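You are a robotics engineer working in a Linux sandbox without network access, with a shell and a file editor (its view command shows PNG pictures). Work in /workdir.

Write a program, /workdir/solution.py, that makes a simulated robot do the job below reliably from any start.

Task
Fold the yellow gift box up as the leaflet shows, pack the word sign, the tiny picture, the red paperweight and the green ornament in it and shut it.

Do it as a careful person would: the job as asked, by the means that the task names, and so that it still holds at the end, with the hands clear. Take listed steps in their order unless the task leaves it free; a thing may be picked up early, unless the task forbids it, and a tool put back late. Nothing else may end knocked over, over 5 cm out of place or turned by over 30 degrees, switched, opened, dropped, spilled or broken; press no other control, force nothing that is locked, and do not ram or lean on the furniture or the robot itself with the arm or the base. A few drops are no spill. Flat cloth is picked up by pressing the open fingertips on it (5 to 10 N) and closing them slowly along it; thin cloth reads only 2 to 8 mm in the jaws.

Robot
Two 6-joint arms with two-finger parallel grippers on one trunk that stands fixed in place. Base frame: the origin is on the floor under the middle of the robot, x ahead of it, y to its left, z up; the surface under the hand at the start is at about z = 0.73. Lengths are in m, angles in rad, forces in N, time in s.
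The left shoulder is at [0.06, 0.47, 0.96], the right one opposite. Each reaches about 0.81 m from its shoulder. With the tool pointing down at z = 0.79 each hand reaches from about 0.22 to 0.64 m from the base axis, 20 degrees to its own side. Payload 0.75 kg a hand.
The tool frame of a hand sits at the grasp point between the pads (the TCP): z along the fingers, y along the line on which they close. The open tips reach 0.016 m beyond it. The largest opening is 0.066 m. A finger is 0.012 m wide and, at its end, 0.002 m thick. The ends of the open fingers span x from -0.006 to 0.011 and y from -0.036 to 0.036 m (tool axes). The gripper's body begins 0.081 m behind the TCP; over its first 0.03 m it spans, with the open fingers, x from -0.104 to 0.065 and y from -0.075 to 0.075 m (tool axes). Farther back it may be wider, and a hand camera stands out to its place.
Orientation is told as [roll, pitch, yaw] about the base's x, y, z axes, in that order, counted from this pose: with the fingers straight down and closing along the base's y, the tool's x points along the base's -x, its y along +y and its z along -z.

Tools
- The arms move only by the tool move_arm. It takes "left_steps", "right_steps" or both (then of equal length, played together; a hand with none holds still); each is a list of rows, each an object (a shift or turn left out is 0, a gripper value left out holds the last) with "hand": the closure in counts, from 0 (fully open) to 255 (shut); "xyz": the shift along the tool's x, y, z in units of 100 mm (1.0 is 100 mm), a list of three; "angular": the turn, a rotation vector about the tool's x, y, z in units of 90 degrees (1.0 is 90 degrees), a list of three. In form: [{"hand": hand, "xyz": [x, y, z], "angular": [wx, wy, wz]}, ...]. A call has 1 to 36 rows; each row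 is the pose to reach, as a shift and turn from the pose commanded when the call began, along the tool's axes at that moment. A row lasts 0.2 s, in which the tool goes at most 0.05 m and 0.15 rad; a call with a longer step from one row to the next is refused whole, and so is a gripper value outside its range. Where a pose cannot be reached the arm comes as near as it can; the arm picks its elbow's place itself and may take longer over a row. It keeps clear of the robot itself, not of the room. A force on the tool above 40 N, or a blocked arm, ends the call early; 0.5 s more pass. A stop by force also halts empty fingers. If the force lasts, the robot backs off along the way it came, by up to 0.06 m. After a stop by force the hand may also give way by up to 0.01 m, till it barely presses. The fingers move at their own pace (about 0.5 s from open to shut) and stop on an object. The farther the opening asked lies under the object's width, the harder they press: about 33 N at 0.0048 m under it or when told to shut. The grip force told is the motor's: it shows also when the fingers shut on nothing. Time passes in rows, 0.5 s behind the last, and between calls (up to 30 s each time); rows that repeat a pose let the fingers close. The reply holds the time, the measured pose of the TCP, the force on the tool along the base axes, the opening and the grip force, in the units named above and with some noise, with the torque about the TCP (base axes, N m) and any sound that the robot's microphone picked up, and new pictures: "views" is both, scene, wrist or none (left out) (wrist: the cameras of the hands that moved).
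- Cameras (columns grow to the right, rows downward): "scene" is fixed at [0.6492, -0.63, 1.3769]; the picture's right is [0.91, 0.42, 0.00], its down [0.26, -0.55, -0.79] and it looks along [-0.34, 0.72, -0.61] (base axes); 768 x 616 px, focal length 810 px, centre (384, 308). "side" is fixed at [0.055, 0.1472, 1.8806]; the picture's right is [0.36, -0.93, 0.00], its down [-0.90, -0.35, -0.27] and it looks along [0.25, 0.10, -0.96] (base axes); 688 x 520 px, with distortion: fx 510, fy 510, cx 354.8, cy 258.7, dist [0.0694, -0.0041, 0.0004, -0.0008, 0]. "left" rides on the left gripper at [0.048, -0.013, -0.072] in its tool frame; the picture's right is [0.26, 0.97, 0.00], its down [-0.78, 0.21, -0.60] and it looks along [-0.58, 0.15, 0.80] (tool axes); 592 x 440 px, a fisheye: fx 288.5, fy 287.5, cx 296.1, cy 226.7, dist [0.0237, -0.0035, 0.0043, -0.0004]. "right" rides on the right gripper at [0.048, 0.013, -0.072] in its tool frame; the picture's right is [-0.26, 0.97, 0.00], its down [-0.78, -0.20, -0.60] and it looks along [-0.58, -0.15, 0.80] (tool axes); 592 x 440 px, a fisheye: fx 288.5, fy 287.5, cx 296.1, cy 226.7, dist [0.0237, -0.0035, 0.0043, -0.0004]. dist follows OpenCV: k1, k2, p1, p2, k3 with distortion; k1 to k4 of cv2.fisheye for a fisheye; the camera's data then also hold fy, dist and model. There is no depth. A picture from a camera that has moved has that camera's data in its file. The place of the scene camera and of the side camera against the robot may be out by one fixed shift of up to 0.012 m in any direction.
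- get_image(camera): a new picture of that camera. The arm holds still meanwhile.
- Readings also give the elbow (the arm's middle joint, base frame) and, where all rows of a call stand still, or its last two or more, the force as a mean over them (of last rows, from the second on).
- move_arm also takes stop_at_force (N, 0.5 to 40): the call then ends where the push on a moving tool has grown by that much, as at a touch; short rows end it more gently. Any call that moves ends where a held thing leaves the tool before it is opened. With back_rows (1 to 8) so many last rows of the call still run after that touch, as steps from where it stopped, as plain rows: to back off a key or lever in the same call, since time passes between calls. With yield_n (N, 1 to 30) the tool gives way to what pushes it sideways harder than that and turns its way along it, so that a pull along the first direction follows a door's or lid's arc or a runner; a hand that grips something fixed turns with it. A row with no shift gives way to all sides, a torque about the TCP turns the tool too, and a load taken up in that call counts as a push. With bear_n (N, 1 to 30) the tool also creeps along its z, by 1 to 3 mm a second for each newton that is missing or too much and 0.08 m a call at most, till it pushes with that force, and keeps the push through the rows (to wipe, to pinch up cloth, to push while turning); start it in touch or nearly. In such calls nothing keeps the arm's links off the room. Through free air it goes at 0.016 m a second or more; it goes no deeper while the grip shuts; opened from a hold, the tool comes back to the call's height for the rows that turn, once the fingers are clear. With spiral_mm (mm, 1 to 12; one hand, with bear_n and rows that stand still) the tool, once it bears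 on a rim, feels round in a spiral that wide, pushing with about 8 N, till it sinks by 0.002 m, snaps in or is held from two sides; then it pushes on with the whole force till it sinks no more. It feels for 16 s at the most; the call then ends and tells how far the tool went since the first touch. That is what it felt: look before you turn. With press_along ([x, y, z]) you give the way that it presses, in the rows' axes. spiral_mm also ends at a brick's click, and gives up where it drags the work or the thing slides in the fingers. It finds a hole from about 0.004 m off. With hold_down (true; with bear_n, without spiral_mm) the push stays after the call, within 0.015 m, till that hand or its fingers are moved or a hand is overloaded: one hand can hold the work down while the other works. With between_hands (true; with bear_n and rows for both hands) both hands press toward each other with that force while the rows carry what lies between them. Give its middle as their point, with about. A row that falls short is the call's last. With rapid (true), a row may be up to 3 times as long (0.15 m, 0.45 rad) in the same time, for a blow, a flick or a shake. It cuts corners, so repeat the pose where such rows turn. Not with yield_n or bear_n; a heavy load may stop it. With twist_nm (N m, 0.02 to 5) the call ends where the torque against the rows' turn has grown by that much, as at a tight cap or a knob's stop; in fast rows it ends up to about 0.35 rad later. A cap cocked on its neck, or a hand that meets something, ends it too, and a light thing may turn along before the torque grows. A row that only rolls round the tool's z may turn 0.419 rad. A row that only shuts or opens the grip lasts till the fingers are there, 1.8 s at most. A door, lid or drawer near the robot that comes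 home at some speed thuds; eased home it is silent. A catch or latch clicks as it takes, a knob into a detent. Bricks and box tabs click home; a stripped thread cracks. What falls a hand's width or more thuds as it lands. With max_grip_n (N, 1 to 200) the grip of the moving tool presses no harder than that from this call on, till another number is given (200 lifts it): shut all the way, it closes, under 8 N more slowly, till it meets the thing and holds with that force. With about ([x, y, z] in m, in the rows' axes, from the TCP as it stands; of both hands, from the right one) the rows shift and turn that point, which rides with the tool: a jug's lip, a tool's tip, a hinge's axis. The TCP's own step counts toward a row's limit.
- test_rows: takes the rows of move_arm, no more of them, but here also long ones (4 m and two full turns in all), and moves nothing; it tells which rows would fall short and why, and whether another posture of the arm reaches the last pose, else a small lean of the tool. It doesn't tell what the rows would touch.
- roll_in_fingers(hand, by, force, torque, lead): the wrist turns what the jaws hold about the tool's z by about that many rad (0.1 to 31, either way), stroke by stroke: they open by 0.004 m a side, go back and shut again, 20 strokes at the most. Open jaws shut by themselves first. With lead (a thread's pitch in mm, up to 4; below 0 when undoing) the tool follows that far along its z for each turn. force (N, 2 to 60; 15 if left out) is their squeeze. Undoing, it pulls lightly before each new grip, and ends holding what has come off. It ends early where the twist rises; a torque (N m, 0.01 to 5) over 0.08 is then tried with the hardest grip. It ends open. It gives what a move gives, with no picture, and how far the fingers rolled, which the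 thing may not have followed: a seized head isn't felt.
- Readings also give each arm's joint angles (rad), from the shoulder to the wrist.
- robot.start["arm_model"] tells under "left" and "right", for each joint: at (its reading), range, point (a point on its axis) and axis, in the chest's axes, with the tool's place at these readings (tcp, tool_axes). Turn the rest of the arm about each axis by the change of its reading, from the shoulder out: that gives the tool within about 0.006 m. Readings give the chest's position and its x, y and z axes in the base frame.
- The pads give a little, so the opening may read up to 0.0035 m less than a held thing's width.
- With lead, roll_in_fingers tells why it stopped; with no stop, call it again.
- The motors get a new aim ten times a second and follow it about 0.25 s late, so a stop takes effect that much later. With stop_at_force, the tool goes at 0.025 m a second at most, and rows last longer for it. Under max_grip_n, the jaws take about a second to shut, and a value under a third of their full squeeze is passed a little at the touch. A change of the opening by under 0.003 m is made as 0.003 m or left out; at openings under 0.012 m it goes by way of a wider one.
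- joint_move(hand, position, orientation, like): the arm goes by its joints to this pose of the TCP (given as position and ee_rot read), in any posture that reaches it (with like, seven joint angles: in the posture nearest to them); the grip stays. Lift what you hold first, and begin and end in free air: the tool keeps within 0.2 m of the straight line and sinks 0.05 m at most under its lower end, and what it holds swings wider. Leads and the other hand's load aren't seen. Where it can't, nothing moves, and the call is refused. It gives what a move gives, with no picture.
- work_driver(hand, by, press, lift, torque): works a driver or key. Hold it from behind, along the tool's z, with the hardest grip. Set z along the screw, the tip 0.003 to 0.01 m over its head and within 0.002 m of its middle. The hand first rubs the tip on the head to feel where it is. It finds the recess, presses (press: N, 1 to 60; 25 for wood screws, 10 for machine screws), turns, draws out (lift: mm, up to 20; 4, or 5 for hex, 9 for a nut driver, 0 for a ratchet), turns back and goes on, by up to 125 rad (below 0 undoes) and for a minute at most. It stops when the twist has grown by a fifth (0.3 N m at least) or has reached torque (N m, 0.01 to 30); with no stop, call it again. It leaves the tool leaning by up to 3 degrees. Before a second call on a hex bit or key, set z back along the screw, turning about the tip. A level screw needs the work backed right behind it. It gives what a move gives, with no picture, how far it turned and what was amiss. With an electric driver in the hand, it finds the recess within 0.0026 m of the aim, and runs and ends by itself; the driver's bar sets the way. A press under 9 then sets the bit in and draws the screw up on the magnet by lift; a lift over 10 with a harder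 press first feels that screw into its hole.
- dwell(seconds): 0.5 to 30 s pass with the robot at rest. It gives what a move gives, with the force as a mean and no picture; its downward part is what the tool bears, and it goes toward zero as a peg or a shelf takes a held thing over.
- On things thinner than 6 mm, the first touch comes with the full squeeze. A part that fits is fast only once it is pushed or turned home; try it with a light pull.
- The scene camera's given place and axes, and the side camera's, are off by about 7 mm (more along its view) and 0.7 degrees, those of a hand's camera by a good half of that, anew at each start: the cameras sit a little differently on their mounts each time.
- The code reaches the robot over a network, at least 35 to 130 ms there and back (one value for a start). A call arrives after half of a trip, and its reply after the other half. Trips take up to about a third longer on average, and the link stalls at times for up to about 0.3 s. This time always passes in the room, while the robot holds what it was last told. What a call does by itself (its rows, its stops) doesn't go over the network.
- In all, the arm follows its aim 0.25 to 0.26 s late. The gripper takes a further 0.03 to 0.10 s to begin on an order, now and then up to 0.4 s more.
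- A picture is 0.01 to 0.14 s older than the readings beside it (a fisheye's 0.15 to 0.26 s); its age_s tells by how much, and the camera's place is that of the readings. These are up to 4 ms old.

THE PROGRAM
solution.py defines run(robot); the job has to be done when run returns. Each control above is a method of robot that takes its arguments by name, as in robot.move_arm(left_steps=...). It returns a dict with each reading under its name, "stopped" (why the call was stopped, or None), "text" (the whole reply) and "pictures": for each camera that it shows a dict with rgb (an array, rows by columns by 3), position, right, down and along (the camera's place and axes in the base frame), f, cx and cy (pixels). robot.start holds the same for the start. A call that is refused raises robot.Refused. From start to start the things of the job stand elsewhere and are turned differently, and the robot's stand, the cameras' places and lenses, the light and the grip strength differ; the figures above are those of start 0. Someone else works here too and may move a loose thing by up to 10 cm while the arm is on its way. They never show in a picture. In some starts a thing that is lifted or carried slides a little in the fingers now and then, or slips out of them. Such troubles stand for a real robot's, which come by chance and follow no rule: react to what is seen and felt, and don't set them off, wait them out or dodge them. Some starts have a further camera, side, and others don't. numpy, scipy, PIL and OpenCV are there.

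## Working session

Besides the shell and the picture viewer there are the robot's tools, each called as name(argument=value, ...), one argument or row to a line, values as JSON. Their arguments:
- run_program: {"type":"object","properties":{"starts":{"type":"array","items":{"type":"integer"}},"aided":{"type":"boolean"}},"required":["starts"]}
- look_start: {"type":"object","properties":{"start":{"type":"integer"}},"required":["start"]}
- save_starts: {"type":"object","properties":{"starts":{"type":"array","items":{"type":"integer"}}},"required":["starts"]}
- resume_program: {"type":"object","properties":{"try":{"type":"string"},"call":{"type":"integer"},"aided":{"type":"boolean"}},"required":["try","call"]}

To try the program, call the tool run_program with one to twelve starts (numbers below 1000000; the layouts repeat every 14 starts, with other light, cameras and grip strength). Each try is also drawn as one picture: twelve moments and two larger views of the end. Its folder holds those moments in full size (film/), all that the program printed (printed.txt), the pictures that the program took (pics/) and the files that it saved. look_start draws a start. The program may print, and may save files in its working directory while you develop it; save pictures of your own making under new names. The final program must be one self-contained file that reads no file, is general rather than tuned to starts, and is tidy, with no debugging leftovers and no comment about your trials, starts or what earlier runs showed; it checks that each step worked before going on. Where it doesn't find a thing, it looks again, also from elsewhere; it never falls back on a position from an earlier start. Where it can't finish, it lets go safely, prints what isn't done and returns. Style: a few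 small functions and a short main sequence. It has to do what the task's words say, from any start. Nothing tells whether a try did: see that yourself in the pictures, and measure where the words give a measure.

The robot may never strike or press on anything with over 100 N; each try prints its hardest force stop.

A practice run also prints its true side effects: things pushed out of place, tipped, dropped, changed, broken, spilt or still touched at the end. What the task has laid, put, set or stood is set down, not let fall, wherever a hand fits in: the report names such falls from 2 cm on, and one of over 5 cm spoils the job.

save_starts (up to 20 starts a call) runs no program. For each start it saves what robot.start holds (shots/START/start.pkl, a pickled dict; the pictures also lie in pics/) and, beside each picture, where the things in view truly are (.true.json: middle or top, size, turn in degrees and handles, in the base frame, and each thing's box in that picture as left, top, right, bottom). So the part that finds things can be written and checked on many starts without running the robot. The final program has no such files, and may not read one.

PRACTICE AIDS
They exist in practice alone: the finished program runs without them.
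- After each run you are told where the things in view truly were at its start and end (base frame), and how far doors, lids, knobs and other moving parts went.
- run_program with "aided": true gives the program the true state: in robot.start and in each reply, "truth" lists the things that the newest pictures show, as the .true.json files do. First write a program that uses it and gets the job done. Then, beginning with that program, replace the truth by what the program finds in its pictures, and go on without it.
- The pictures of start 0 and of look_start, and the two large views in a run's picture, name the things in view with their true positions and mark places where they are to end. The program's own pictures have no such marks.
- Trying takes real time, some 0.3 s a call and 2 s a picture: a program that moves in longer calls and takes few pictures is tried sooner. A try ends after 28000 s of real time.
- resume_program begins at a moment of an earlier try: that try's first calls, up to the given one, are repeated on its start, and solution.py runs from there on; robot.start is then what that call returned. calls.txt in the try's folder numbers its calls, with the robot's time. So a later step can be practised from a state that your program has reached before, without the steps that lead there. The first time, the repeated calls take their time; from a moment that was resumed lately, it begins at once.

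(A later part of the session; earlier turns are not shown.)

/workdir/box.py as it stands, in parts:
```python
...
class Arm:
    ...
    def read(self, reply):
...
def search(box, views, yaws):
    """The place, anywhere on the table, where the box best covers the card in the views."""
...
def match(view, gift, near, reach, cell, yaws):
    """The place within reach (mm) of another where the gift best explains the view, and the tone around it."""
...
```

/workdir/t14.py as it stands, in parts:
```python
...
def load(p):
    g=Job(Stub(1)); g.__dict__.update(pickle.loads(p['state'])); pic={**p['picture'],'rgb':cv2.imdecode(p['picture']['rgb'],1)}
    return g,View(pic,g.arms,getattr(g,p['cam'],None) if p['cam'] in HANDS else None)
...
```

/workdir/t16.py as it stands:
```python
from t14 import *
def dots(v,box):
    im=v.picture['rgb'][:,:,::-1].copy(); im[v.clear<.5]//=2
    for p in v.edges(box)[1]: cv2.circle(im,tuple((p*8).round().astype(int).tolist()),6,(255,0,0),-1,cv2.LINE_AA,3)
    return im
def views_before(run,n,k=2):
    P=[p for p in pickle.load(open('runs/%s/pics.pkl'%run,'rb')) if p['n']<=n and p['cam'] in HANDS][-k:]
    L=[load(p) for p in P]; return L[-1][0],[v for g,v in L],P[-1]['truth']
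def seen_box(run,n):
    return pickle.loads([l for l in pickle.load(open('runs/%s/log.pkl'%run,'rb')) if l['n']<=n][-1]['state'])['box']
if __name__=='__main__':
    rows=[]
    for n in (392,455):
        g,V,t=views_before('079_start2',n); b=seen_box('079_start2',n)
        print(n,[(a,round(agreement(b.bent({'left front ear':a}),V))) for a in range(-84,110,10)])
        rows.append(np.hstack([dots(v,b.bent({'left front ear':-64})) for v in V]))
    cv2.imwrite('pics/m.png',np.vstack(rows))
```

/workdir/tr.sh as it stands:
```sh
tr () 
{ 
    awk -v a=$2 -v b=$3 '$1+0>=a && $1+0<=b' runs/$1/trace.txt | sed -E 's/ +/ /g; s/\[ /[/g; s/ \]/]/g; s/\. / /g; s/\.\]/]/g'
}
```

```bash
cd /workdir; python3 - <<'E'
import re
for k in (0,3,4,6,8,9,10,13):
    L=open('runs/090_start%d/trace.txt'%k).read().split('\n')
    for i,l in enumerate(L):
        if l.startswith('== move_gift'):
            rows=[x for x in L[i+1:i+25] if re.match(r'\d+ [rl] ',x)]
            g=[j for j,x in enumerate(rows) if float(re.search(r' g (\S+)',x).group(1))>20]
            if g and g[0]<6:
                f=lambda x:(re.findall(r'\[([^\]]*)\]',x),re.search(r' o (\S+)',x).group(1))
                z=lambda x:'/'.join(p.split()[2] for p in f(x)[0][:2])
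                print(k,l[13:22],rows[0].split()[0],'pre',z(rows[g[0]-1]),'grip',z(rows[g[0]]),'o',[f(rows[j])[1] for j in g[:2]+g[-1:]],'carry z',min([float(f(rows[j])[0][0].split()[2]) for j in g[2:9]] or [0]))
E
. ./tr.sh; tr 090_start4 775 781
```

```text
0 word sign 653 pre 12.9/24.9 grip 19.1/24.4 o ['21.1', '16.7', '16.7'] carry z 52.5
0 tiny pict 676 pre 12.3/27.9 grip 13.4/26. o ['52.9', '52.7', '51.0'] carry z 55.6
3 word sign 722 pre 11.4/23.2 grip 19.2/23.4 o ['16.7', '16.7', '16.6'] carry z 53.7
3 tiny pict 745 pre 13.3/13.4 grip 13.1/13. o ['50.8', '50.8', '50.8'] carry z 55.5
3 red paper 768 pre 11.8/11.8 grip 11.6/11.6 o ['34.0', '34.0', '34.0'] carry z 53.3
3 green orn 791 pre 13.2/13. grip 12.9/12.8 o ['44.0', '44.0', '44.0'] carry z 52.6
4 word sign 685 pre 26.4/14.5 grip 25.4/21. o ['17.1', '17.1', '16.8'] carry z 54.0
4 tiny pict 708 pre 19.1/9.8 grip 19.6/12.3 o ['52.8', '52.8', '52.8'] carry z 57.7
4 red paper 731 pre 7.3/15.2 grip 12.8/17.7 o ['34.8', '34.8', '34.8'] carry z 56.5
4 green orn 774 pre 12.9/22.6 grip 15.7/20.6 o ['33.6', '31.5', '31.5'] carry z 0
4 green orn 786 pre 10./19.3 grip 15.1/19.5 o ['31.5', '43.8', '43.8'] carry z 51.1
4 green orn 798 pre 13.7/13.7 grip 13.8/13.6 o ['43.8', '43.8', '43.8'] carry z 51.1
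6 word sign 688 pre 11.2/23.1 grip 20.6/25.8 o ['20.5', '20.5', '16.7'] carry z 55.9
6 tiny pict 711 pre 13.2/13.3 grip 13.4/13.3 o ['50.9', '50.9', '50.9'] carry z 52.9
6 red paper 734 pre 13./12.9 grip 12.9/12.8 o ['34.2', '34.2', '34.2'] carry z 53.9
6 green orn 757 pre 12.8/12.6 grip 12.6/12.4 o ['44.5', '44.5', '44.5'] carry z 55.5
8 word sign 625 pre 8.9/24.4 grip 19.6/26.4 o ['20.4', '20.4', '16.7'] carry z 57.0
8 tiny pict 648 pre 12.7/12.8 grip 12.9/12.6 o ['50.7', '50.7', '50.7'] carry z 55.9
8 red paper 671 pre 13.2/13.2 grip 13.3/13.4 o ['34.0', '34.0', '34.0'] carry z 54.2
9 word sign 742 pre 10.2/25.8 grip 15.6/23. o ['22.4', '16.8', '16.5'] carry z 56.3
10 word sign 844 pre 56.4/57.4 grip 108.1/-5. o ['0.0', '0.0', '25.0'] carry z 14.0
10 word sign 854 pre 9.4/20.9 grip 14./20.3 o ['25.0', '25.0', '25.0'] carry z 55.5
10 tiny pict 877 pre 19.5/10.6 grip 18.6/11. o ['52.3', '52.3', '52.3'] carry z 57.7
10 red paper 900 pre 10./18.3 grip 11.6/16.5 o ['34.3', '34.3', '34.3'] carry z 55.5
10 green orn 923 pre 14.2/14.5 grip 13.9/14.2 o ['43.7', '43.7', '43.7'] carry z 54.0
13 word sign 698 pre 8.6/14.9 grip 11.4/14.9 o ['25.1', '25.1', '24.9'] carry z 53.9
13 tiny pict 721 pre 14.3/14.6 grip 14.3/14.4 o ['50.8', '50.8', '50.8'] carry z 56.0
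13 red paper 744 pre 12.1/12.1 grip 11.3/11.5 o ['33.7', '33.7', '33.7'] carry z 54.5
776 r r10 [341.1 -7.1 14.7] [316 53 23.7] F [0 1 2] o 65.7 g 0.0 miss [0.7 -0.5 -0.5]
777 r r3 [340.5 -4.4 12.9] [315.2 55.4 22.6] F [-2 -9 2] o 65.7 g 0.0 miss [0.1 1.9 3]
778 r r6 [333.9 10.3 15.7] [321 40.9 20.6] F [-3 -16 5] o 33.6 g 23.4 miss [-0.3 2 3.4]
779 r r4 [326.9 27.8 54] F [0 -2 2] o 0.0 g 16.9 miss [-0.8 4 -3.8]
780 r r4 [327.5 24.2 57.8] F [3 15 -5] o 0.0 g 17.3 miss [-0.2 0.7 0.1]
781 r r5 [338.5 -0.8 53.4] [317 49.7 61.4] F [-1 -3 -1] o 55.5 g 0.2 miss [0.2 0.2 0.6]
```

```bash
cd /workdir; . ./tr.sh; tr 090_start10 974 1032 | cut -c1-130; grep -n "held\|heard" runs/090_start10/log.txt | tail -n 4
```

```text
974 l r5 [-103.8 214.6 8.9] F [-5 -3 4] o 0.0 g 24.9 miss [2.3 -0.1 0.5]
975 l r5 [-103.9 214.4 5.2] F [-10 -5 16] o 0.0 g 25.4 miss [2.2 -0.3 2.7]
976 l r2 [-103.9 214.4 5.2] F [-5 -3 7] o 0.0 g 26.1 miss [2.3 -0.3 2.5]
977 l r2 [-104 214.3 5.3] F [-2 -2 -2] o 0.0 g 25.0 miss [2.2 -0.4 2.2]
978 l r2 [-103.9 214.4 5.4] F [0 0 -5] o 0.0 g 25.1 miss [2.2 -0.3 1.9]
979 l r2 [-104.3 214.2 5.4] F [2 1 -8] o 0.0 g 25.0 miss [1.9 -0.4 1.5]
980 l r2 [-104.3 214.3 5.5] F [3 1 -7] o 0.0 g 25.6 miss [1.9 -0.4 1.2]
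981 l r2 [-104.2 214.3 5.6] F [5 3 -6] o 0.0 g 25.1 miss [2 -0.3 0.9]
982 l r2 [-104.6 214.2 6.3] F [6 3 -8] o 0.0 g 25.8 miss [1.5 -0.4 1.2]
983 l r2 [-97.8 213.4 7] F [-6 -3 4] o 0.0 g 26.1 miss [1.1 -1.2 1.9]
984 l r2 [-90.8 214.5 5.8] F [-5 -3 5] o 0.0 g 25.3 miss [0.9 -0.1 1]
985 l r2 [-84.6 216.3 6.2] F [-8 -3 4] o 0.0 g 25.7 miss [-0.2 1.6 1.1]
986 l r2 [-78.9 218.6 6.3] F [-9 -2 5] o 0.0 g 25.3 miss [-1.7 3.9 1.1]
987 l r33 [-38 18.8 133.9] F [2 3 4] o 0.0 g 25.4 miss [1.1 5.8 0.8]
989 r r2 [53.3 -62.9 26.6] [53.3 -71.2 26.6] F [0 -12 2] o 8.3 g 32.6 miss [1.4 -0.5 -1.3]
990 r r6 [51.6 -55.7 30.4] [51.6 -76.2 30.4] F [1 5 -2] o 20.5 g 0.8 miss [-0.3 0.6 2.6]
991 r r12 [143.1 -77.4 90] [143.2 -97.4 90] F [2 12 -5] o 20.0 g 0.0 miss [-1.6 -0.9 -0.7]
992 l r11 [-36.7 15.2 81.9] F [1 -1 6] o 0.0 g 25.1 miss [2.3 3.1 2.5]
993 r r11 [78 -2 146.4] [72.3 -67.5 146.4] F [9 -14 -0] o 65.8 g 0.1 miss [39.7 8.8 -0]
995 r r7 [70.9 -6.4 99] [65.9 -72 99.5] F [7 -3 3] o 65.8 g 0.1 miss [33.1 4.4 -2.2]
996 r r10 [35.3 -10.8 71.9] [35 -76.6 72.1] F [2 -2 3] o 65.8 g 0.0 miss [0.1 0 0.5]
997 l r1 [-51.5 7.1 76.8] F [3 -1 2] o 0.0 g 24.9 miss [0.3 1.2 -0.7]
998 l r7 [-51.2 9.1 147.3] F [-1 -0 -7] o 0.0 g 25.6 miss [0.6 3.2 -0.1]
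999 l r29 [29.6 91.3 109.3] F [-11 -4 2] o 0.0 g 24.8 miss [-0.5 -0.4 2.1]
1000 l r7 [31.8 92.1 52.7] F [-8 -2 3] o 0.0 g 25.4 miss [1.8 0.3 0.5]
1001 l r5 [31.1 92 38.6] F [2 1 2] o 0.0 g 25.7 miss [0.9 0.2 1.4]
1002 l r6 [30.5 76.3 31.3] F [13 3 -7] o 0.0 g 24.9 miss [0.5 -0.5 -1]
1003 l r3 [30.5 76.3 31.5] F [13 3 -6] o 0.0 g 25.4 miss [0.5 -0.5 -0.8]
1003 r r3 [31.4 -11.4 70.9] [32.1 -71.1 71.1] F [2 -12 2] o 59.8 g 0.1 miss [-3.2 -0.5 -0.5]
1004 l r3 [30.5 76.3 31.7] F [12 3 -5] o 0.0 g 26.0 miss [0.5 -0.5 -0.6]
1004 r r3 [30.6 -10.3 72] [31.4 -64.1 72] F [3 -15 0] o 53.8 g 0.0 miss [-4 0.5 0.5]
1005 l r3 [30.5 75.9 32] F [11 2 -6] o 0.0 g 25.7 miss [0.5 -0.8 -0.3]
1005 r r3 [32.6 -10.6 71.4] [33.2 -59.5 71.3] F [2 -15 0] o 48.9 g 0.1 miss [-2.1 0.2 -0.1]
1006 l r3 [30.5 75.9 32.2] F [11 3 -6] o 0.0 g 25.6 miss [0.5 -0.8 -0.1]
1006 r r3 [32.2 -11.3 70.9] [32.7 -56.3 70.8] F [2 -16 1] o 45.0 g 0.1 miss [-2.6 -0.6 -0.6]
1007 l r3 [30.5 75.9 32.3] F [9 4 -6] o 0.0 g 26.0 miss [0.5 -0.8 0]
1007 r r3 [32.3 -10.8 70.9] [32.8 -51.6 70.8] F [2 -16 1] o 40.8 g 0.2 miss [-2.5 0 -0.7]
1008 l r3 [30.5 75.9 32.5] F [9 3 -5] o 0.0 g 26.0 miss [0.5 -0.8 0.2]
1008 r r3 [32.3 -10.6 70.9] [32.8 -51.4 70.8] F [1 -14 0] o 40.8 g 0.1 miss [-2.5 0.1 -0.7]
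1009 l r3 [30.4 76 32.8] F [9 1 -5] o 0.0 g 25.8 miss [0.4 -0.8 0.5]
1009 r r3 [33.3 -14.1 63] [33.7 -54.8 60.7] F [-4 16 -4] o 40.8 g 0.0 miss [-1.5 -1.7 -3.4]
1010 l r3 [30.4 76 33] F [9 3 -5] o 0.0 g 25.7 miss [0.4 -0.8 0.7]
1010 r r3 [34.5 -14 59.3] [34.7 -54.4 54.2] F [-3 16 -4] o 40.8 g 0.1 miss [-0.5 -0.4 -2.1]
1011 l r3 [30.5 75.9 33.2] F [8 3 -5] o 0.0 g 25.3 miss [0.4 -0.8 0.9]
1011 r r3 [34.4 -14.4 55.5] [34.5 -54.5 48.4] F [-2 16 -4] o 40.8 g 0.0 miss [-0.6 0.1 -1.5]
1012 l r3 [30.5 76.1 33.1] F [7 2 -4] o 0.0 g 25.9 miss [0.4 -0.7 0.8]
1012 r r3 [34.3 -14.4 55.6] [34.5 -54.5 48.6] F [-1 15 -4] o 40.8 g 0.0 miss [-0.6 0.1 -1.3]
1013 l r3 [30.6 76.1 33.2] F [8 2 -5] o 0.0 g 25.6 miss [0.5 -0.6 0.9]
1013 r r3 [33.7 -14.4 54.8] [33.8 -59.8 47.6] F [2 -10 1] o 46.0 g 0.1 miss [-1.3 -0 -2.1]
1014 l r3 [30.7 76.1 33.4] F [7 2 -4] o 0.0 g 25.8 miss [0.6 -0.7 1.1]
1014 r r3 [32.7 -15.5 53.8] [33 -67.9 47.4] F [2 -12 1] o 52.8 g 0.0 miss [-2.2 -1 -3.2]
1015 l r3 [30.7 76.1 33.6] F [6 2 -4] o 0.0 g 25.7 miss [0.6 -0.7 1.3]
1015 r r3 [30.7 -15.6 53.8] [31.4 -75.3 51.6] F [2 -14 2] o 59.8 g 0.1 miss [-3.9 -1.1 -3.2]
1016 l r3 [31.1 76 34.1] F [7 1 -4] o 0.0 g 25.1 miss [1 -0.7 1.9]
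1016 r r3 [31.9 -15.3 51.7] [32.7 -80.8 58.4] F [3 -16 1] o 65.8 g 0.1 miss [-2.8 -0.7 -3.8]
1017 r r8 [31.5 -16.2 40.3] [32.5 -81.4 47.1] F [0 -2 14] o 65.5 g 0.1 miss [-3 -0.5 -3.3]
1020 l r6 [30.4 90.9 32.5] F [-10 -3 4] o 0.0 g 25.3 miss [0.4 -0.9 0.2]
1021 l r1 [30.5 91 32.5] F [-9 -3 4] o 0.0 g 26.0 miss [0.1 0.1 0]
1022 l r7 [28.9 91.6 102] F [0 -1 -7] o 0.0 g 25.1 miss [-1.4 0.7 -0.4]
1023 l r25 [-168.5 145.4 233.4] F [7 1 1] o 0.0 g 25.4 miss [0.9 0.8 -0.6]
1024 r r1 [29.9 -15.3 40.2] [31.3 -80.8 47] F [3 -16 5] o 65.8 g 0.1 miss [-0.1 0.2 0.3]
1025 r r7 [28.3 -14.3 109.6] [30.2 -79.8 116] F [0 4 -5] o 65.8 g 0.0 miss [-1.5 1.2 -0.4]
1026 r r5 [27 -13.5 111.5] [29.2 -79 117.6] F [-0 3 -4] o 65.8 g 0.1 miss [-1.2 0.7 1.7]
1027 r r8 [34 -7.2 178.3] [36.8 -72.6 184.5] F [2 -15 -3] o 65.8 g 0.0 miss [-5.6 0.1 -0.1]
1028 r r21 [205.1 -279.4 233.1] [249 -328.4 232.3] F [2 8 1] o 65.8 g 0.0 miss [-2.7 -0.8 -1.3]
1031 l r18 [-35.6 122.2 156.5] [-38.7 56.3 156.5] F [-8 0 1] o 66.0 g 0.1 miss [0.7 0.2 -0]
60:   held FW92 WT8 IW1 LID1 LS88 LFE113 LBE86 LW1 RS88 RFE113 RBE90 RW1 (0.358 0.081 -21.0 tilt 0) open 1.8 0.0
63:   >> call 584 heard: click, click
125:   held FW50 WT54 IW71 BW53 LID41 TK57 LS88 LFE96 LBE89 LW95 RS91 RFE95 RBE90 RW103 (0.288 0.133 -20.0 tilt 0) open 0.0 65.8
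126:   held FW50 WT48 IW62 BW46 LID36 TK55 LS91 LFE96 LBE87 LW95 RS91 RFE94 RBE90 RW103 (0.278 0.127 -14.0 tilt 0) open 0.0 65.8
```

```bash
cd /workdir; . ./tr.sh; tr 090_start3 860 892 | cut -c1-130; cat src/p4.py | sed -n 95,269p
```

```text
861 r r2 [53.1 -62 26.3] [53 -70.4 26.3] F [1 8 -8] o 8.4 g 32.6 miss [1.6 0.5 -1.6]
862 r r6 [52.4 -56.4 27.5] [52.3 -75.8 27.6] F [0 13 -5] o 19.4 g 0.1 miss [0.9 0.5 -0.4]
863 r r12 [143.2 -77.5 91.7] [143.2 -96.9 91.6] F [2 12 -5] o 19.4 g 0.0 miss [-1.1 -0.5 1]
864 l r11 [-36.6 13.9 82.4] F [1 1 4] o 0.0 g 25.6 miss [2.4 1.9 2.8]
865 r r11 [35.7 -11.7 144.7] [35.8 -77.6 145] F [3 -16 -2] o 65.9 g 0.0 miss [0.6 -0.8 -1.6]
867 r r6 [34 -11.1 100.9] [34.1 -77 101] F [0 3 3] o 65.9 g 0.1 miss [-0.9 -0.3 -0.6]
868 r r7 [33.9 -10.2 72.5] [34.1 -76 72.5] F [-1 3 5] o 65.8 g 0.2 miss [-1 0.6 1]
869 l r1 [-37 13.4 78.3] F [2 0 2] o 0.0 g 25.5 miss [0.8 1.3 -0.5]
870 l r7 [-38.1 12.6 149.5] F [2 -1 -7] o 0.0 g 25.9 miss [-0.3 0.4 0.7]
871 l r29 [29.8 91.8 108.6] F [-9 -3 1] o 0.0 g 25.3 miss [-0.3 0 1.4]
872 l r7 [30.7 92.7 53.5] F [-9 -2 4] o 0.0 g 25.3 miss [0.5 0.9 1.2]
873 l r5 [30.8 92.3 36.8] F [-10 -2 4] o 0.0 g 26.3 miss [0.6 0.5 -0.4]
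874 l r5 [28.7 78.3 31.2] F [12 4 -7] o 0.0 g 25.7 miss [-1.2 1.5 -1.1]
875 l r3 [28.8 78.1 31.5] F [11 3 -6] o 0.0 g 25.8 miss [-1.2 1.3 -0.8]
875 r r3 [33.5 -11.4 70.6] [33.6 -71.2 70.6] F [3 -16 2] o 59.8 g 0.1 miss [-1.4 -0.6 -0.9]
876 l r3 [28.8 78.1 31.7] F [11 3 -6] o 0.0 g 26.5 miss [-1.2 1.3 -0.6]
876 r r3 [34.1 -11.5 70.4] [33.9 -65.5 70.8] F [3 -16 1] o 54.0 g 1.0 miss [-1.1 -0.7 -0.9]
877 l r3 [28.8 78.5 31.9] F [12 4 -7] o 0.0 g 25.6 miss [-1.2 1.8 -0.4]
877 r r3 [34 -12.7 70.7] [34 -62.1 71.1] F [2 -14 4] o 49.4 g 1.7 miss [-1 -2.1 -0.6]
878 l r3 [29.2 81.3 32] F [4 4 -5] o 0.0 g 26.3 miss [-0.9 4.5 -0.3]
878 r r3 [33.8 -10.7 70.8] [33.8 -56.5 71] F [3 -19 3] o 45.8 g 1.9 miss [-1.3 -0.4 -0.6]
879 l r3 [29.2 81.9 32.3] F [7 6 -4] o 0.0 g 25.4 miss [-0.9 5.2 0]
879 r r3 [34.1 -11.3 71.1] [34.1 -52.9 71.3] F [3 -22 3] o 41.6 g 3.0 miss [-1 -0.7 -0.3]
880 l r3 [29.4 82 32.4] F [6 6 -6] o 0.0 g 26.4 miss [-0.7 5.2 0.2]
880 r r3 [34.1 -11.1 71.3] [34.1 -52.7 71.5] F [2 -20 3] o 41.6 g 2.1 miss [-1 -0.6 -0.1]
881 l r3 [30 81.7 33] F [1 5 -5] o 0.0 g 25.8 miss [-0.1 5 0.8]
881 r r3 [34.1 -13.1 65] [34 -54.7 62.7] F [-5 13 -2] o 41.6 g 2.2 miss [-1 -1.1 -1.4]
882 l r3 [30.4 80.6 33.4] F [7 9 -5] o 0.0 g 25.4 miss [0.2 3.9 1.1]
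882 r r3 [34.6 -14.7 59.9] [34.4 -56.2 55.2] F [-4 12 -2] o 41.8 g 2.4 miss [-0.5 -1.4 -1.3]
883 l r3 [30.4 80.1 33.9] F [5 8 -6] o 0.0 g 25.5 miss [0.3 3.4 1.6]
883 r r3 [34.7 -15.7 54.5] [34.6 -56.9 47.4] F [-4 11 -2] o 41.8 g 2.5 miss [-0.4 -1.8 -2.4]
884 l r3 [30.7 79.7 34.2] F [3 8 -5] o 0.0 g 25.8 miss [0.5 3 1.9]
884 r r3 [34.8 -15.8 54.7] [34.8 -57.1 47.6] F [-1 1 -5] o 41.9 g 3.6 miss [-0.3 -1.8 -2.2]
885 l r3 [30.5 76.5 34.5] F [2 4 -4] o 0.0 g 25.8 miss [0.3 -0.2 2.2]
885 r r3 [35.5 -15.4 54.4] [35.7 -61.3 47.4] F [2 -17 3] o 46.4 g 1.2 miss [0.5 -1.2 -2.4]
886 l r3 [29.2 73.5 34.7] F [-1 -0 -2] o 0.0 g 25.7 miss [-0.8 -3.2 2.4]
886 r r3 [37.2 -13.4 55.6] [37.1 -66.5 49] F [2 -12 3] o 53.5 g 0.4 miss [2.1 0.6 -1.4]
887 l r3 [29.3 74.3 34.8] F [6 1 -4] o 0.0 g 25.6 miss [-0.6 -2.5 2.5]
887 r r3 [36.9 -14.9 54.7] [36.6 -75.5 52.9] F [4 -13 3] o 60.6 g 0.1 miss [1.7 -0.8 -2.1]
888 l r3 [29.3 74.4 34.9] F [7 1 -4] o 0.0 g 26.0 miss [-0.6 -2.3 2.6]
888 r r3 [36.6 -14.7 53.9] [36.6 -80.2 60.5] F [3 -14 3] o 65.8 g 0.0 miss [1.6 -0.1 -1.7]
889 r r8 [36.7 -18.3 36.1] [36.9 -83.2 43.7] F [1 -4 12] o 65.3 g 0.1 miss [1.7 -2.3 -7.1]
892 l r6 [30.1 91.7 32.3] F [-10 -3 3] o 0.0 g 26.4 miss [0.1 -0 0.1]

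    def cover(self, box):
        return painted(self.card.shape, [self.project(face) for face in box.faces()]).astype(float)

    def edges(self, box):
        """The edge points of the box that should show: their numbers, pixels and normals."""
        points, real = box.edges()
        uv = self.project(points)
        along = self.project(box.edges(1.0)[0]) - uv
        size = norm(along, axis=1)
        index = np.nonzero(real & box.in_sight(self.camera()[:3, 3], points) & (sample(self.clear, uv) > 0.5) & (size > 0.15))[0]
        return index, uv[index], along[index, ::-1] * (1, -1) / size[index, None]

    def evidence(self, uv, normals, reach):
        """How much each pixel along the normals looks like an edge, from 0 to 1."""
        line = uv[:, None] + np.arange(-reach, reach + 1)[:, None] * normals[:, None]
        size = np.sqrt(sum((sample(slope, line) * normals[:, None]).sum(-1) ** 2 for slope in self.slopes))
        return (size / np.hypot(1, maximum_filter1d(size, 7))) ** 2

    def support(self, box):
        """How much the picture bears out each edge point that should show, from 0 to 1."""
        return self.evidence(*self.edges(box)[1:], 4)[:, 3:6].max(1)


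def ground(cell):
    x, y = np.meshgrid(np.arange(-0.1, 0.95, cell), np.arange(-0.65, 0.75, cell))
    return np.stack([x, y, np.full_like(x, TABLE)], -1)


def search(box, views, yaws):
    """The place, anywhere on the table, where the box best covers the card in the views."""
    grid, best = ground(0.005), (-np.inf, box)
    seen = [np.float32(sample(view.card * view.clear, view.project(grid))) for view in views]
    for yaw in yaws:
        score, faces = 0, box.at(box.x, box.y, yaw).faces()
        for view, card in zip(views, seen):
            eye = view.camera()[:3, 3]
            shadows = [eye + (face - eye) * (TABLE - eye[2]) / np.minimum(face[:, 2:] - eye[2], -0.03) for face in faces]
            shape = painted((131, 131), [(shadow[:, :2] - (box.x, box.y)) / 0.005 + 65 for shadow in shadows])
            score = score + cv2.filter2D(card, -1, np.float32(shape), borderType=cv2.BORDER_CONSTANT)
        if score.max() > best[0]:
            best = score.max(), box.at(*grid.reshape(-1, 3)[score.argmax(), :2], yaw)
    return best[1]


def pair_outlines(box, view, found, radius):
    """Matches points found on the card's outline with edge points of the box: their numbers, the pixels and the normals."""
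    index, uv, normals = view.edges(box)
    cover = view.cover(box)
    ahead, behind = (sample(cover, uv + s * normals, 1) for s in (2, -2))
    outer = (np.minimum(ahead, behind) < 0.3) & (np.abs(ahead - behind) > 0.5)
    normals = (normals * np.sign(behind - ahead)[:, None])[outer]
    reach = 2.5 * radius + 8
    miss, k = cKDTree(np.c_[uv[outer], normals * reach]).query(np.c_[found[0], found[1] * reach])
    return index[outer][k[miss < reach]], found[0][miss < reach], normals[k[miss < reach]]


def calibrate(box, views, arms, radii):
    """Fits the flat blank's place and the arms' errors to its outline in the views. Gives it and the share of points that fit."""
    sigma = np.r_[0.01, 0.01, 3, ([0.01, 0.02, 0.02, 0.04, 0.04, 0.04] + [0.004] * 3 + [0.007] * 3) * len(arms)]
    mean = np.r_[box.x, box.y, box.yaw, np.zeros(12 * len(arms))]
    x = np.r_[0, 0, 0, np.ravel([(arm.offset, arm.mount) for arm in arms])] / sigma
    outlines = [view.outline() for view in views]

    def unpack(x):
        values = mean + x * sigma
        return box.at(*values[:3]), dict(zip(arms, values[3:].reshape(-1, 2, 6)))

    def misses(x):
        blank, errors = unpack(x)
        points = blank.edges()[0]
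        return np.concatenate([((view.project(points[index], view.camera(errors[view.arm])) - uv) * normals).sum(1)
                               for view, (index, uv, normals) in zip(views, pairs)])

    for radius in radii:
        pairs = [pair_outlines(unpack(x)[0], view, found, radius) for view, found in zip(views, outlines)]
        for _ in range(3):
            r = misses(x)
            J = np.array([misses(x + 1e-3 * step) - r for step in np.eye(len(x))]).T / 1e-3
            weight = 1 / (1 + (2 * r / radius) ** 2) / (1.5 * radius) ** 2
            x = x - np.linalg.solve(J.T @ (J * weight[:, None]) + np.eye(len(x)), J.T @ (weight * r) + x)
        for arm, errors in unpack(x)[1].items():
            arm.offset, arm.mount = errors
    good = np.abs(misses(x)) < 1.5
    return unpack(x)[0], good.sum() / max(len(good), 100 * len(views))


def track(box, views, creases=(), spreads=(1, 0.5, 0.15)):
    """The place near the box's, and the angles of these creases, that put its edges best on those in the views."""
    sigma = np.r_[0.012, 0.012, 3, [12] * len(creases)]
    mean = np.r_[box.x, box.y, box.yaw, [box.angles[name] for name in creases]]
    x, random = np.zeros(len(sigma)), np.random.default_rng(0)

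    def made(x):
        values = mean + x * sigma
        return box.at(*values[:3]).bent(dict(zip(creases, values[3:])))

    for spread in spreads:
        reach, nudged = int(8 + 50 * spread), np.array([made(x + 0.02 * step).edges()[0] for step in np.eye(len(x))])
        shown = [(view, *view.edges(made(x))) for view in views]
        J = np.hstack([((view.project(nudged[:, index]) - uv) * normals).sum(-1) / 0.02 for view, index, uv, normals in shown])
        evidence = np.vstack([view.evidence(uv, normals, reach) for view, _, uv, normals in shown])
        centre, scatter = np.zeros(len(x)), np.eye(len(x)) * spread ** 2
        for blur in np.geomspace(max(5 * spread, 1), 0.7, 7):
            steps = random.multivariate_normal(centre, scatter, 600)
            table = np.pad(gaussian_filter1d(evidence, blur), ((0, 0), (1, 1)))
            score = table[np.arange(len(table)), np.clip(steps @ J + reach + 1.5, 0, 2 * reach + 2).astype(int)].sum(1)
            best = steps[np.argsort(2 / blur * ((x + steps) ** 2).sum(1) - score)[:40]]
            centre, scatter = best.mean(0), np.cov(best.T) * 1.3 + 1e-6 * np.eye(len(x))
        x = x + centre
    return made(x)


def agreement(box, views):
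    """How well the box explains the views: its edges lie on edges, and it covers the card."""
    return sum((view.support(box) - 0.4).sum() + (view.cover(box) * view.card * view.clear).sum() / 120 for view in views)


def certainty(box, views):
    """The share of the box's edges that the views bear out."""
    support = np.concatenate([view.support(box) for view in views])
    return support.sum() / max(len(support), 200)


def recognise(box, views, likely):
    """The box's place near where it was, and the angles of some creases, which have likely values, as the views show them."""
    box = track(box, views)
    for _ in range(3):
        before = box
        for name, values in likely.items():
            angles = np.r_[box.angles[name], max(min(values) - 55, -90 if 'ear' in name else -15):min(max(values) + 40, 125):5]
            box = box.bent({name: max(angles, key=lambda a: agreement(box.bent({name: a}), views) - np.abs(a - values).min() / 6)})
        box = track(box, views, list(likely), (0.5, 0.15))
        if gap(before.T, box.T)[0] < 0.003:
            break
    return box


class Table:
    """The table from above: its top, the board with the gifts, and points on that and on anything tall."""

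    def __init__(self, views):
        self.grid, layers = ground(0.005), []
        for view in views:
            uv, rays = view.project(self.grid), apply(inv(view.camera()), self.grid)
            shown = (sample(view.clear, uv) > 0.5) & (rays[..., 2] > 0.42 * norm(rays, axis=-1))
            layers.append(np.ma.array(sample(view.tones, uv), mask=np.dstack([~shown] * 3)))
        _, blue, light = np.moveaxis(np.ma.median(np.ma.stack(layers), 0).filled(-9), -1, 0)
        top = max(self.patches((blue < -0.12) & (light > -0.6)), key=np.count_nonzero, default=light > -9)
        inside = (self.depth(top) > 7) & (self.grid[..., 0] > SHELF[0] + 0.03)
        tall = self.patches(inside & (blue > -0.12) & (light > -0.35))
        board = min(self.patches(inside & (light < -0.4)), key=lambda patch: abs(patch.sum() - 1700), default=top & False)
        self.margin, self.free, self.board = self.depth(top), -self.depth(np.any([board, *tall], 0)), self.grid[board]
        self.low = [self.board + Z * 0.008, self.grid[self.depth(board) > 17] + Z * 0.033]
        self.tall = [self.grid[patch & (self.depth(patch) < 6)][::2] + Z * z for patch in tall for z in np.arange(0, 0.33, 0.012)]

    @staticmethod
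    def patches(mask):
        """The larger connected parts of a mask, filled out to convex ones."""
        count, labels = cv2.connectedComponents(cv2.morphologyEx(np.uint8(mask), cv2.MORPH_OPEN, square(3)))
        parts = [np.argwhere(labels == k)[:, ::-1] for k in range(1, count)]
        return [painted(mask.shape, [convex(part)]) > 0 for part in parts if len(part) > 150]

    @staticmethod
    def depth(patch):
        """How far (mm) each cell lies inside a patch; below zero outside it."""
        return 5 * (distance_transform_edt(patch) - distance_transform_edt(~patch))

    def room_for(self, box):
        """The room (mm) that the box has there, from the table's edge, the things on it and the shelf."""
        corners = box.point(np.insert(PANELS['base'].outline, 2, 0, 1))
        rooms = [sample(layer, (points - self.grid[0, 0])[:, :2] / 0.005).min() for layer, points in ((self.margin, corners), (self.free, box.edges()[0]))]
        return min(*rooms, (box.standing()[:, 0].min(initial=1) - SHELF[0] + 0.015) * 1000)
```

```bash
cd /workdir; cat t14.py | head -20; cat > t22.py <<'E'
from t16 import *
for k,lo,hi in ((10,960,1000),(3,829,870),(4,846,890),(6,806,840)):
    for p in pickle.load(open('runs/090_start%d/pics.pkl'%k,'rb')):
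        if lo<=p['n']<=hi:
            t=p['truth']; b=t['yellow gift box']; print(k,p['n'],p['cam'],b['centre'],b['yaw'],b['tilt'],{n:round(t[n]['now']) for n in ('front wall','inner wall','back wall','lid','lid flap')})
            if k==10 and p['n']==994:
                g,v=load(p); a=dots(v,g.box)
            if k==3 and p['n']==866:
                g,v=load(p); c=dots(v,g.box)
cv2.imwrite('pics/m.png',np.hstack([a,c]))
E
python3 t22.py
```

```text
from dev2 import *
def load(p):
    g=Job(Stub(1)); g.__dict__.update(pickle.loads(p['state'])); pic={**p['picture'],'rgb':cv2.imdecode(p['picture']['rgb'],1)}
    return g,View(pic,g.arms,getattr(g,p['cam'],None) if p['cam'] in HANDS else None)
if __name__=='__main__':
  P=pickle.load(open('runs/%s/pics.pkl'%sys.argv[1],'rb'))
  for p in eval('P[%s]'%sys.argv[2]):
    g,v=load(p); o='%d '%p['n']
    for name,gift in GIFTS.items():
        t=p['truth'].get(name)
        if not t: continue
        near=Place(*t['centre'][:2]); pl=spot_gift(v,gift,near,30)
        o+='| %s %.2f f%d d(%.0f %.0f) '%(name.split()[1][:4],pl.score,pl.floor,(pl.x-near.x)*1e3,(pl.y-near.y)*1e3)
        if name in('green ornament','red paperweight'):
            o+=str(sample(v.tones,v.project(pl.point([(14,0,21 if 'gr' in name else 33),(-10,-10,21 if 'gr' in name else 33)]))).mean(0).round(2))
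    print(o)
10 968 left [0.314, 0.08, 0.732] -42.0 0 {'front wall': 90, 'inner wall': 107, 'back wall': 6, 'lid': 4, 'lid flap': 59}
10 970 left [0.314, 0.08, 0.732] -42.0 0 {'front wall': 90, 'inner wall': 107, 'back wall': 6, 'lid': 4, 'lid flap': 59}
10 994 right [0.352, 0.092, 0.774] -11.0 30 {'front wall': 86, 'inner wall': 62, 'back wall': 91, 'lid': 68, 'lid flap': 52}
3 837 left [0.316, 0.074, 0.731] -43.0 0 {'front wall': 90, 'inner wall': 103, 'back wall': 6, 'lid': 4, 'lid flap': 60}
3 839 left [0.316, 0.074, 0.731] -43.0 0 {'front wall': 90, 'inner wall': 103, 'back wall': 6, 'lid': 4, 'lid flap': 60}
3 866 right [0.32, 0.072, 0.731] -44.0 0 {'front wall': 89, 'inner wall': 102, 'back wall': 91, 'lid': 57, 'lid flap': 60}
4 854 left [0.32, 0.083, 0.731] -41.0 0 {'front wall': 90, 'inner wall': 102, 'back wall': 6, 'lid': 4, 'lid flap': 59}
4 856 left [0.32, 0.083, 0.731] -41.0 0 {'front wall': 90, 'inner wall': 102, 'back wall': 6, 'lid': 4, 'lid flap': 59}
4 883 right [0.324, 0.082, 0.731] -42.0 0 {'front wall': 89, 'inner wall': 101, 'back wall': 91, 'lid': 59, 'lid flap': 59}
6 814 left [0.312, 0.08, 0.732] -43.0 0 {'front wall': 90, 'inner wall': 105, 'back wall': 7, 'lid': 4, 'lid flap': 59}
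6 816 left [0.312, 0.08, 0.731] -43.0 0 {'front wall': 90, 'inner wall': 105, 'back wall': 7, 'lid': 4, 'lid flap': 59}
6 835 right [0.315, 0.077, 0.731] -42.0 0 {'front wall': 90, 'inner wall': 104, 'back wall': 91, 'lid': 58, 'lid flap': 59}
```

View /workdir/pics/m.png

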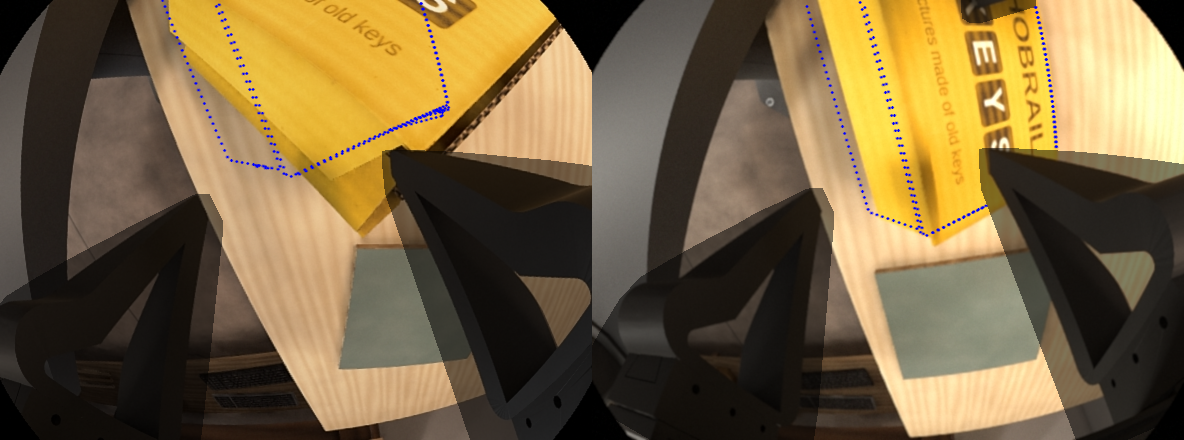

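```bash
cd /workdir; . ./tr.sh; tr 090_start11 34 56 | cut -c1-120; echo; tr 090_start1 34 56 | cut -c1-120; echo; tr 090_start13 34 58 | cut -c1-120
```

```text
34 r r9 [98.2 8.8 3.7] F [3 0 20] o 0.0 g 24.9 miss [-0.9 3.5 -0.4]
35 l r12 [-131.9 -0.9 74.4] [-76.4 -0.7 81.2] F [-6 -1 1] o 55.9 g 0.0 miss [1 -0.8 -0.6]
36 l r7 [-132.7 -1.2 19.7] [-77.3 -1.2 26.7] F [1 1 4] o 55.9 g 0.0 miss [0.1 -1.2 -0.2]
37 l r4 [-131.3 -0.2 6.2] [-75.8 -0.5 13.1] F [-6 -1 3] o 55.9 g 0.1 miss [1.6 -0.3 1.2]
38 l r5 [-130.6 0.1 -0.9] [-74.9 -0.1 6.2] F [-3 -1 8] o 56.2 g 0.2 miss [2.4 0 0.2]
39 l r2 [-130.9 0 -0.9] [-75.5 -0.2 6.1] F [-2 -0 1] o 55.9 g 0.1 miss [2 -0.1 0]
40 l r2 [-131 -0.1 -0.7] [-75.5 -0.3 6.2] F [2 0 -4] o 55.9 g 0.0 miss [1.9 -0.2 -0.3]
41 l r2 [-131.7 -0 0.3] [-76.2 -0.3 7.1] F [2 0 -7] o 55.9 g 0.1 miss [1.3 -0.2 0.3]
42 l r2 [-130.4 -0.4 -0.3] [-74.9 -0.5 6.5] F [-6 -0 3] o 55.9 g 0.0 miss [-0.1 -0.4 -0.3]
43 l r2 [-126.8 -0.1 0.2] [-71.3 -0.1 7.3] F [-7 -0 2] o 55.9 g 0.0 miss [0.8 -0.1 0]
44 l r2 [-123.8 -0.4 1.1] [-68.4 -0.4 8.2] F [-8 -1 2] o 55.9 g 0.0 miss [1 -0.4 0.9]
45 l r2 [-122.3 -0.5 1.4] [-66.6 -0.7 8.8] F [-8 -1 2] o 56.2 g 0.7 miss [2.6 -0.6 1.7]
46 l r2 [-122.1 -0.3 1.1] [-65.7 -0.9 8.5] F [-6 0 4] o 56.9 g 2.4 miss [3.2 -0.6 1.7]
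47 l r36 [-101.5 -0.8 91.1] [-46.1 -1.3 98.9] F [0 1 -5] o 55.9 g 0.0 miss [-25.1 -1.1 -42.4]
48 l r8 [-75.7 0.3 132.9] [-20.3 -0.1 140.2] F [-9 -1 -2] o 55.9 g 0.1 miss [0.8 0 -0.8]
50 l r14 [-119.3 -2.5 15.9] [-63.9 -2.9 23.6] F [1 0 3] o 55.9 g 0.1 miss [5 -2.7 3.3]
51 l r4 [-137.7 -3.8 13.4] [-82.3 -4.2 21.3] F [7 1 -5] o 55.9 g 0.0 miss [-0.5 -1.3 -2.3]
52 l r1 [-137.8 -3.8 12.9] [-82.5 -4.1 20.9] F [8 0 -5] o 55.9 g 0.1 miss [-0.2 0 -0.5]
53 l r6 [-137.2 -3.3 63.3] [-81.8 -3.7 71.3] F [0 0 -6] o 55.9 g 0.1 miss [0.5 0.4 -0.1]
54 l r5 [-140.5 -2.4 63.7] [-77.1 -2.9 73.1] F [4 2 -5] o 64.1 g 0.0 miss [0.6 0.8 1.1]
55 l r8 [-150.4 -2.9 131.8] [-87 -3.6 141.2] F [1 -0 -6] o 64.1 g 0.2 miss [0.6 0.5 -0.1]
56 l r12 [-271.2 63.3 233.3] [-215.7 31.3 233.3] F [7 1 -0] o 64.1 g 0.0 miss [-2.2 -1.1 -0.7]

34 r r9 [100 54.8 4.2] F [4 -9 24] o 0.0 g 17.2 miss [0.2 -0.1 -1.3]
35 l r16 [-132 50.4 74.5] [-76.4 50.6 81.4] F [2 1 4] o 56.0 g 0.0 miss [1 0.4 -0.4]
36 l r7 [-133.8 49.9 19.4] [-78.2 49.9 26.2] F [1 -1 4] o 56.0 g 0.1 miss [-0.8 -0.1 -0.6]
37 l r4 [-133.2 50.7 4.8] [-77.6 50.8 11.6] F [-6 1 4] o 56.0 g 0.0 miss [-0.2 0.7 -0.2]
38 l r5 [-131.2 50 -0.2] [-75.6 50 6.5] F [-6 1 5] o 56.0 g 0.0 miss [1.8 -0 0.7]
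39 l r2 [-128.3 49.7 0.1] [-72.8 49.8 7.6] F [0 -0 -0] o 56.0 g 0.0 miss [4.5 -0.2 1.2]
40 l r2 [-130.2 49.8 0.1] [-74.6 49.8 7.1] F [4 -0 -5] o 56.0 g 0.1 miss [2.8 -0.2 0.6]
41 l r2 [-128.8 49.9 1.5] [-73.2 49.9 8.7] F [3 0 -7] o 56.0 g 0.1 miss [4.1 -0.1 1.7]
42 l r2 [-128.2 49.1 0.6] [-72.6 49 7.6] F [-6 -0 2] o 56.0 g 0.1 miss [2.1 -0.9 0.7]
43 l r2 [-125.8 49.1 0.6] [-70.2 49 7.6] F [-6 -0 3] o 56.0 g 0.1 miss [1.8 -0.9 0.5]
44 l r2 [-124.7 48.8 0.9] [-68.8 49.1 7.9] F [-9 1 4] o 56.3 g 1.0 miss [0.4 -0.9 0.6]
45 l r2 [-124.7 48.9 1.1] [-68.3 49.3 7.9] F [-10 0 2] o 56.8 g 1.5 miss [0.7 -0.8 0.7]
46 l r2 [-124.4 49.1 1.2] [-67.7 49.4 8.1] F [-11 0 3] o 57.1 g 3.2 miss [1.1 -0.8 0.9]
47 l r36 [-99.7 48.6 93.3] [-44.2 48.8 101.1] F [-0 -1 -7] o 56.0 g 0.1 miss [-23.3 -1.2 -41.1]
48 l r8 [-75.1 48.6 134.2] [-19.6 48.6 141.4] F [-8 -0 -0] o 56.0 g 0.1 miss [1.5 -1.3 -0.4]
50 l r14 [-116.7 50 17.1] [-61.3 50 25.3] F [2 -1 4] o 56.0 g 0.0 miss [7.4 0.1 3.9]
51 l r4 [-132.4 50.4 17.8] [-77 50.4 26.4] F [7 -0 -6] o 56.0 g 0.0 miss [2.2 0.4 0.9]
52 l r1 [-133.9 50.3 17.5] [-78.5 50.3 25.9] F [0 -0 -6] o 56.0 g 0.1 miss [-1.5 -0 -0.4]
53 l r6 [-131 49.3 68.5] [-75.7 49.6 77.4] F [0 0 -8] o 56.0 g 0.1 miss [1.3 -0.9 0.8]
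54 l r5 [-134.1 48.6 68.5] [-70.8 49.1 78.7] F [0 0 -7] o 64.1 g 0.0 miss [0.9 -0.6 0.7]
55 l r8 [-146.7 49.1 137.4] [-83.4 49.4 147.4] F [-0 -1 -6] o 64.1 g 0.1 miss [-0.6 -0.9 0.4]
56 l r15 [-168.4 158.8 233.8] [-121.6 114.9 234.7] F [2 1 -3] o 64.1 g 0.1 miss [0.3 -2.3 0.3]

34 r r9 [97.3 2.8 5] F [6 -4 23] o 0.0 g 21.9 miss [-1.2 -0.2 -1.9]
35 l r11 [-131.5 -1.3 74.8] [-75.9 -1.2 81.7] F [2 0 3] o 56.0 g 0.1 miss [1.5 -1.1 -0.1]
36 l r7 [-132.5 0.1 19.7] [-77 0.4 26.7] F [1 2 4] o 56.0 g 0.2 miss [0.4 0.3 -0.2]
37 l r4 [-132.3 -1.4 3.9] [-76.7 -1.3 10.7] F [-0 0 3] o 56.0 g 0.1 miss [0.7 -1.3 -1.1]
38 l r5 [-132.9 -1.7 0.2] [-77 -1.7 6.9] F [-5 -7 16] o 56.3 g 1.4 miss [0.3 -1.6 1.1]
39 l r2 [-132.9 -1.6 0.2] [-76.9 -1.7 6.9] F [-3 -2 11] o 56.4 g 1.1 miss [0.4 -1.6 0.9]
40 l r2 [-133 -1.6 0.2] [-76.8 -1.4 7] F [-2 -1 0] o 56.6 g 2.1 miss [0.3 -1.4 0.6]
41 l r2 [-132.7 -1.2 0.3] [-77.1 -1.6 7.1] F [1 1 -5] o 56.0 g 0.0 miss [0.3 -1.3 0.3]
42 l r2 [-132.7 -0.8 0.1] [-77.1 -1.3 6.9] F [1 1 -5] o 56.0 g 0.0 miss [0.3 -1 -0.3]
43 l r2 [-132.4 -0.7 0.5] [-76.8 -1.1 7.3] F [2 1 -6] o 56.0 g 0.0 miss [0.6 -0.8 -0.3]
44 l r2 [-132.6 -0.2 1.6] [-77 -0.6 8.5] F [2 1 -7] o 56.0 g 0.1 miss [0.4 -0.3 0.4]
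45 l r2 [-128.6 2.5 2.2] [-73 2.3 9.1] F [-4 -4 2] o 56.0 g 0.0 miss [1.7 2.4 1]
46 l r2 [-126 3.4 1.4] [-70.4 3.3 8.3] F [-4 -4 2] o 56.0 g 0.1 miss [1.6 3.3 0.6]
47 l r2 [-125.2 3.3 1.8] [-69.3 3.2 8.5] F [-6 -3 2] o 56.3 g 0.5 miss [0 3.3 0.9]
48 l r2 [-125 3.3 1.7] [-68.8 3.2 8.5] F [-8 -4 3] o 56.6 g 2.0 miss [0.3 3.3 1]
49 l r2 [-124.8 3.7 1.5] [-67.9 3.6 8.6] F [-6 1 7] o 57.3 g 4.6 miss [0.8 3.6 1.1]
50 l r36 [-104.8 3.4 92.3] [-48.5 3.7 99.4] F [-6 0 -4] o 56.8 g 2.8 miss [-27.8 3.4 -42.6]
51 l r8 [-78 2.1 135.7] [-21.8 2.3 142.7] F [-4 1 -5] o 56.6 g 1.5 miss [-1 2.1 0.7]
53 l r14 [-117 -0.9 16.3] [-61.6 -0.8 24] F [0 0 4] o 56.0 g 0.1 miss [7.3 -0.9 2.6]
54 l r4 [-134 -0.4 16.3] [-78.6 -0.7 24.2] F [4 4 -6] o 56.0 g 0.2 miss [0.9 0.3 0.1]
55 l r1 [-133.9 -0.4 16.5] [-78.5 -0.6 24.5] F [3 3 -6] o 56.0 g 0.0 miss [0 0.1 0.3]
56 l r6 [-134.1 2.6 67.1] [-78.7 2.2 75.1] F [1 0 -7] o 56.0 g 0.0 miss [-0.2 2.8 0.8]
57 l r5 [-137.3 3.5 67.3] [-74 2.9 76.6] F [0 -0 -5] o 64.0 g 0.1 miss [0.7 0.8 0.9]
58 l r8 [-149.4 1.9 137.2] [-86.1 1.8 146.4] F [1 -1 -5] o 64.0 g 0.0 miss [-1.3 0.3 1.4]
```

```bash
cd /workdir; python3 - <<'E'
import re
for k in (0,1,3,4,6,7,8,9,10,11,13):
    T=open('runs/090_start%d/trace.txt'%k).read()
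    for blk in T.split('== prise_side right')[1:4]:
        blk=blk.split('== prise_side')[0]; L=blk.split('  settle')[-1].split('\n') if blk.count('  settle')==1 else blk.split('  settle')[1].split('\n')
        rows=[x for x in L if re.match(r'\d+ l ',x)]
        P=lambda x:[[float(v) for v in p.split()] for p in re.findall(r'\[([^\]]*)\]',x)]
        j=[i for i,x in enumerate(rows) if ' r36 ' in x][0]; f=rows[3]
        res=re.findall(r'seen.* RS (\S+)','\n'.join(L))[0]
        print(k,'floor z %.1f miss %.1f Fz %d'%(P(f)[0][2],P(f)[3][2],P(f)[2][2]),'| edge x %.1f dz %.1f g %s'%(P(rows[j-1])[0][0],P(rows[j-1])[0][2]-P(f)[0][2],re.search(r' g (\S+)',rows[j-1]).group(1)),'| g up',[re.search(r' g (\S+)',x).group(1) for x in rows[j:j+2]],'RS',res)
E
```

```text
0 floor z -0.6 miss 0.4 Fz 8 | edge x -124.3 dz 1.3 g 3.8 | g up ['1.8', '3.1'] RS 12/11
1 floor z -0.2 miss 0.7 Fz 5 | edge x -124.4 dz 1.4 g 3.2 | g up ['0.1', '0.1'] RS 1/-0
1 floor z -0.1 miss 0.9 Fz 11 | edge x -124.8 dz 1.3 g 4.5 | g up ['0.0', '0.0'] RS 1/-0
1 floor z -0.4 miss 0.5 Fz 15 | edge x -124.9 dz 1.2 g 2.4 | g up ['0.0', '0.1'] RS 1/-0
3 floor z -0.4 miss 0.6 Fz 9 | edge x -124.6 dz 1.0 g 4.1 | g up ['2.0', '0.1'] RS 6/7
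3 floor z -0.0 miss 1.2 Fz 8 | edge x -123.9 dz 1.2 g 3.7 | g up ['0.9', '1.2'] RS 10/12
4 floor z 0.1 miss 1.0 Fz 13 | edge x -124.2 dz 1.2 g 2.3 | g up ['1.6', '0.1'] RS 6/6
4 floor z 0.1 miss 1.0 Fz 15 | edge x -123.1 dz 1.3 g 2.7 | g up ['0.4', '1.0'] RS 11/12
6 floor z 0.0 miss 0.8 Fz 10 | edge x -125.1 dz 0.9 g 2.9 | g up ['2.6', '2.3'] RS 12/11
7 floor z -0.2 miss 0.6 Fz 17 | edge x -124.8 dz 0.9 g 4.0 | g up ['1.9', '0.0'] RS 4/5
7 floor z -0.0 miss 1.1 Fz 14 | edge x -123.9 dz 1.1 g 3.2 | g up ['1.8', '1.0'] RS 11/13
8 floor z 0.6 miss 1.5 Fz 13 | edge x -124.1 dz 0.9 g 3.5 | g up ['1.3', '0.1'] RS 10/7
9 floor z -0.5 miss 0.5 Fz 11 | edge x -123.8 dz 1.5 g 2.5 | g up ['1.2', '0.0'] RS 8/8
9 floor z -0.5 miss 0.4 Fz 12 | edge x -123.7 dz 1.6 g 4.0 | g up ['0.4', '1.3'] RS 14/13
10 floor z 0.7 miss 1.6 Fz 11 | edge x -122.4 dz 1.7 g 2.9 | g up ['0.0', '0.1'] RS -1/0
10 floor z 0.5 miss 1.6 Fz 12 | edge x -123.1 dz 1.2 g 3.1 | g up ['0.2', '0.1'] RS 2/3
10 floor z 0.5 miss 1.7 Fz 12 | edge x -122.3 dz 1.6 g 1.7 | g up ['0.9', '0.9'] RS 14/12
11 floor z -0.9 miss 0.2 Fz 8 | edge x -122.1 dz 2.0 g 2.4 | g up ['0.0', '0.1'] RS 3/-0
11 floor z -0.0 miss 1.2 Fz 4 | edge x -114.9 dz 3.7 g 0.1 | g up ['0.0', '0.0'] RS 2/0
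11 floor z -1.2 miss -0.1 Fz 3 | edge x -121.1 dz 2.2 g 1.8 | g up ['0.1', '0.0'] RS 1/-0
13 floor z 0.2 miss 1.1 Fz 16 | edge x -124.8 dz 1.3 g 4.6 | g up ['2.8', '1.5'] RS 10/11
```

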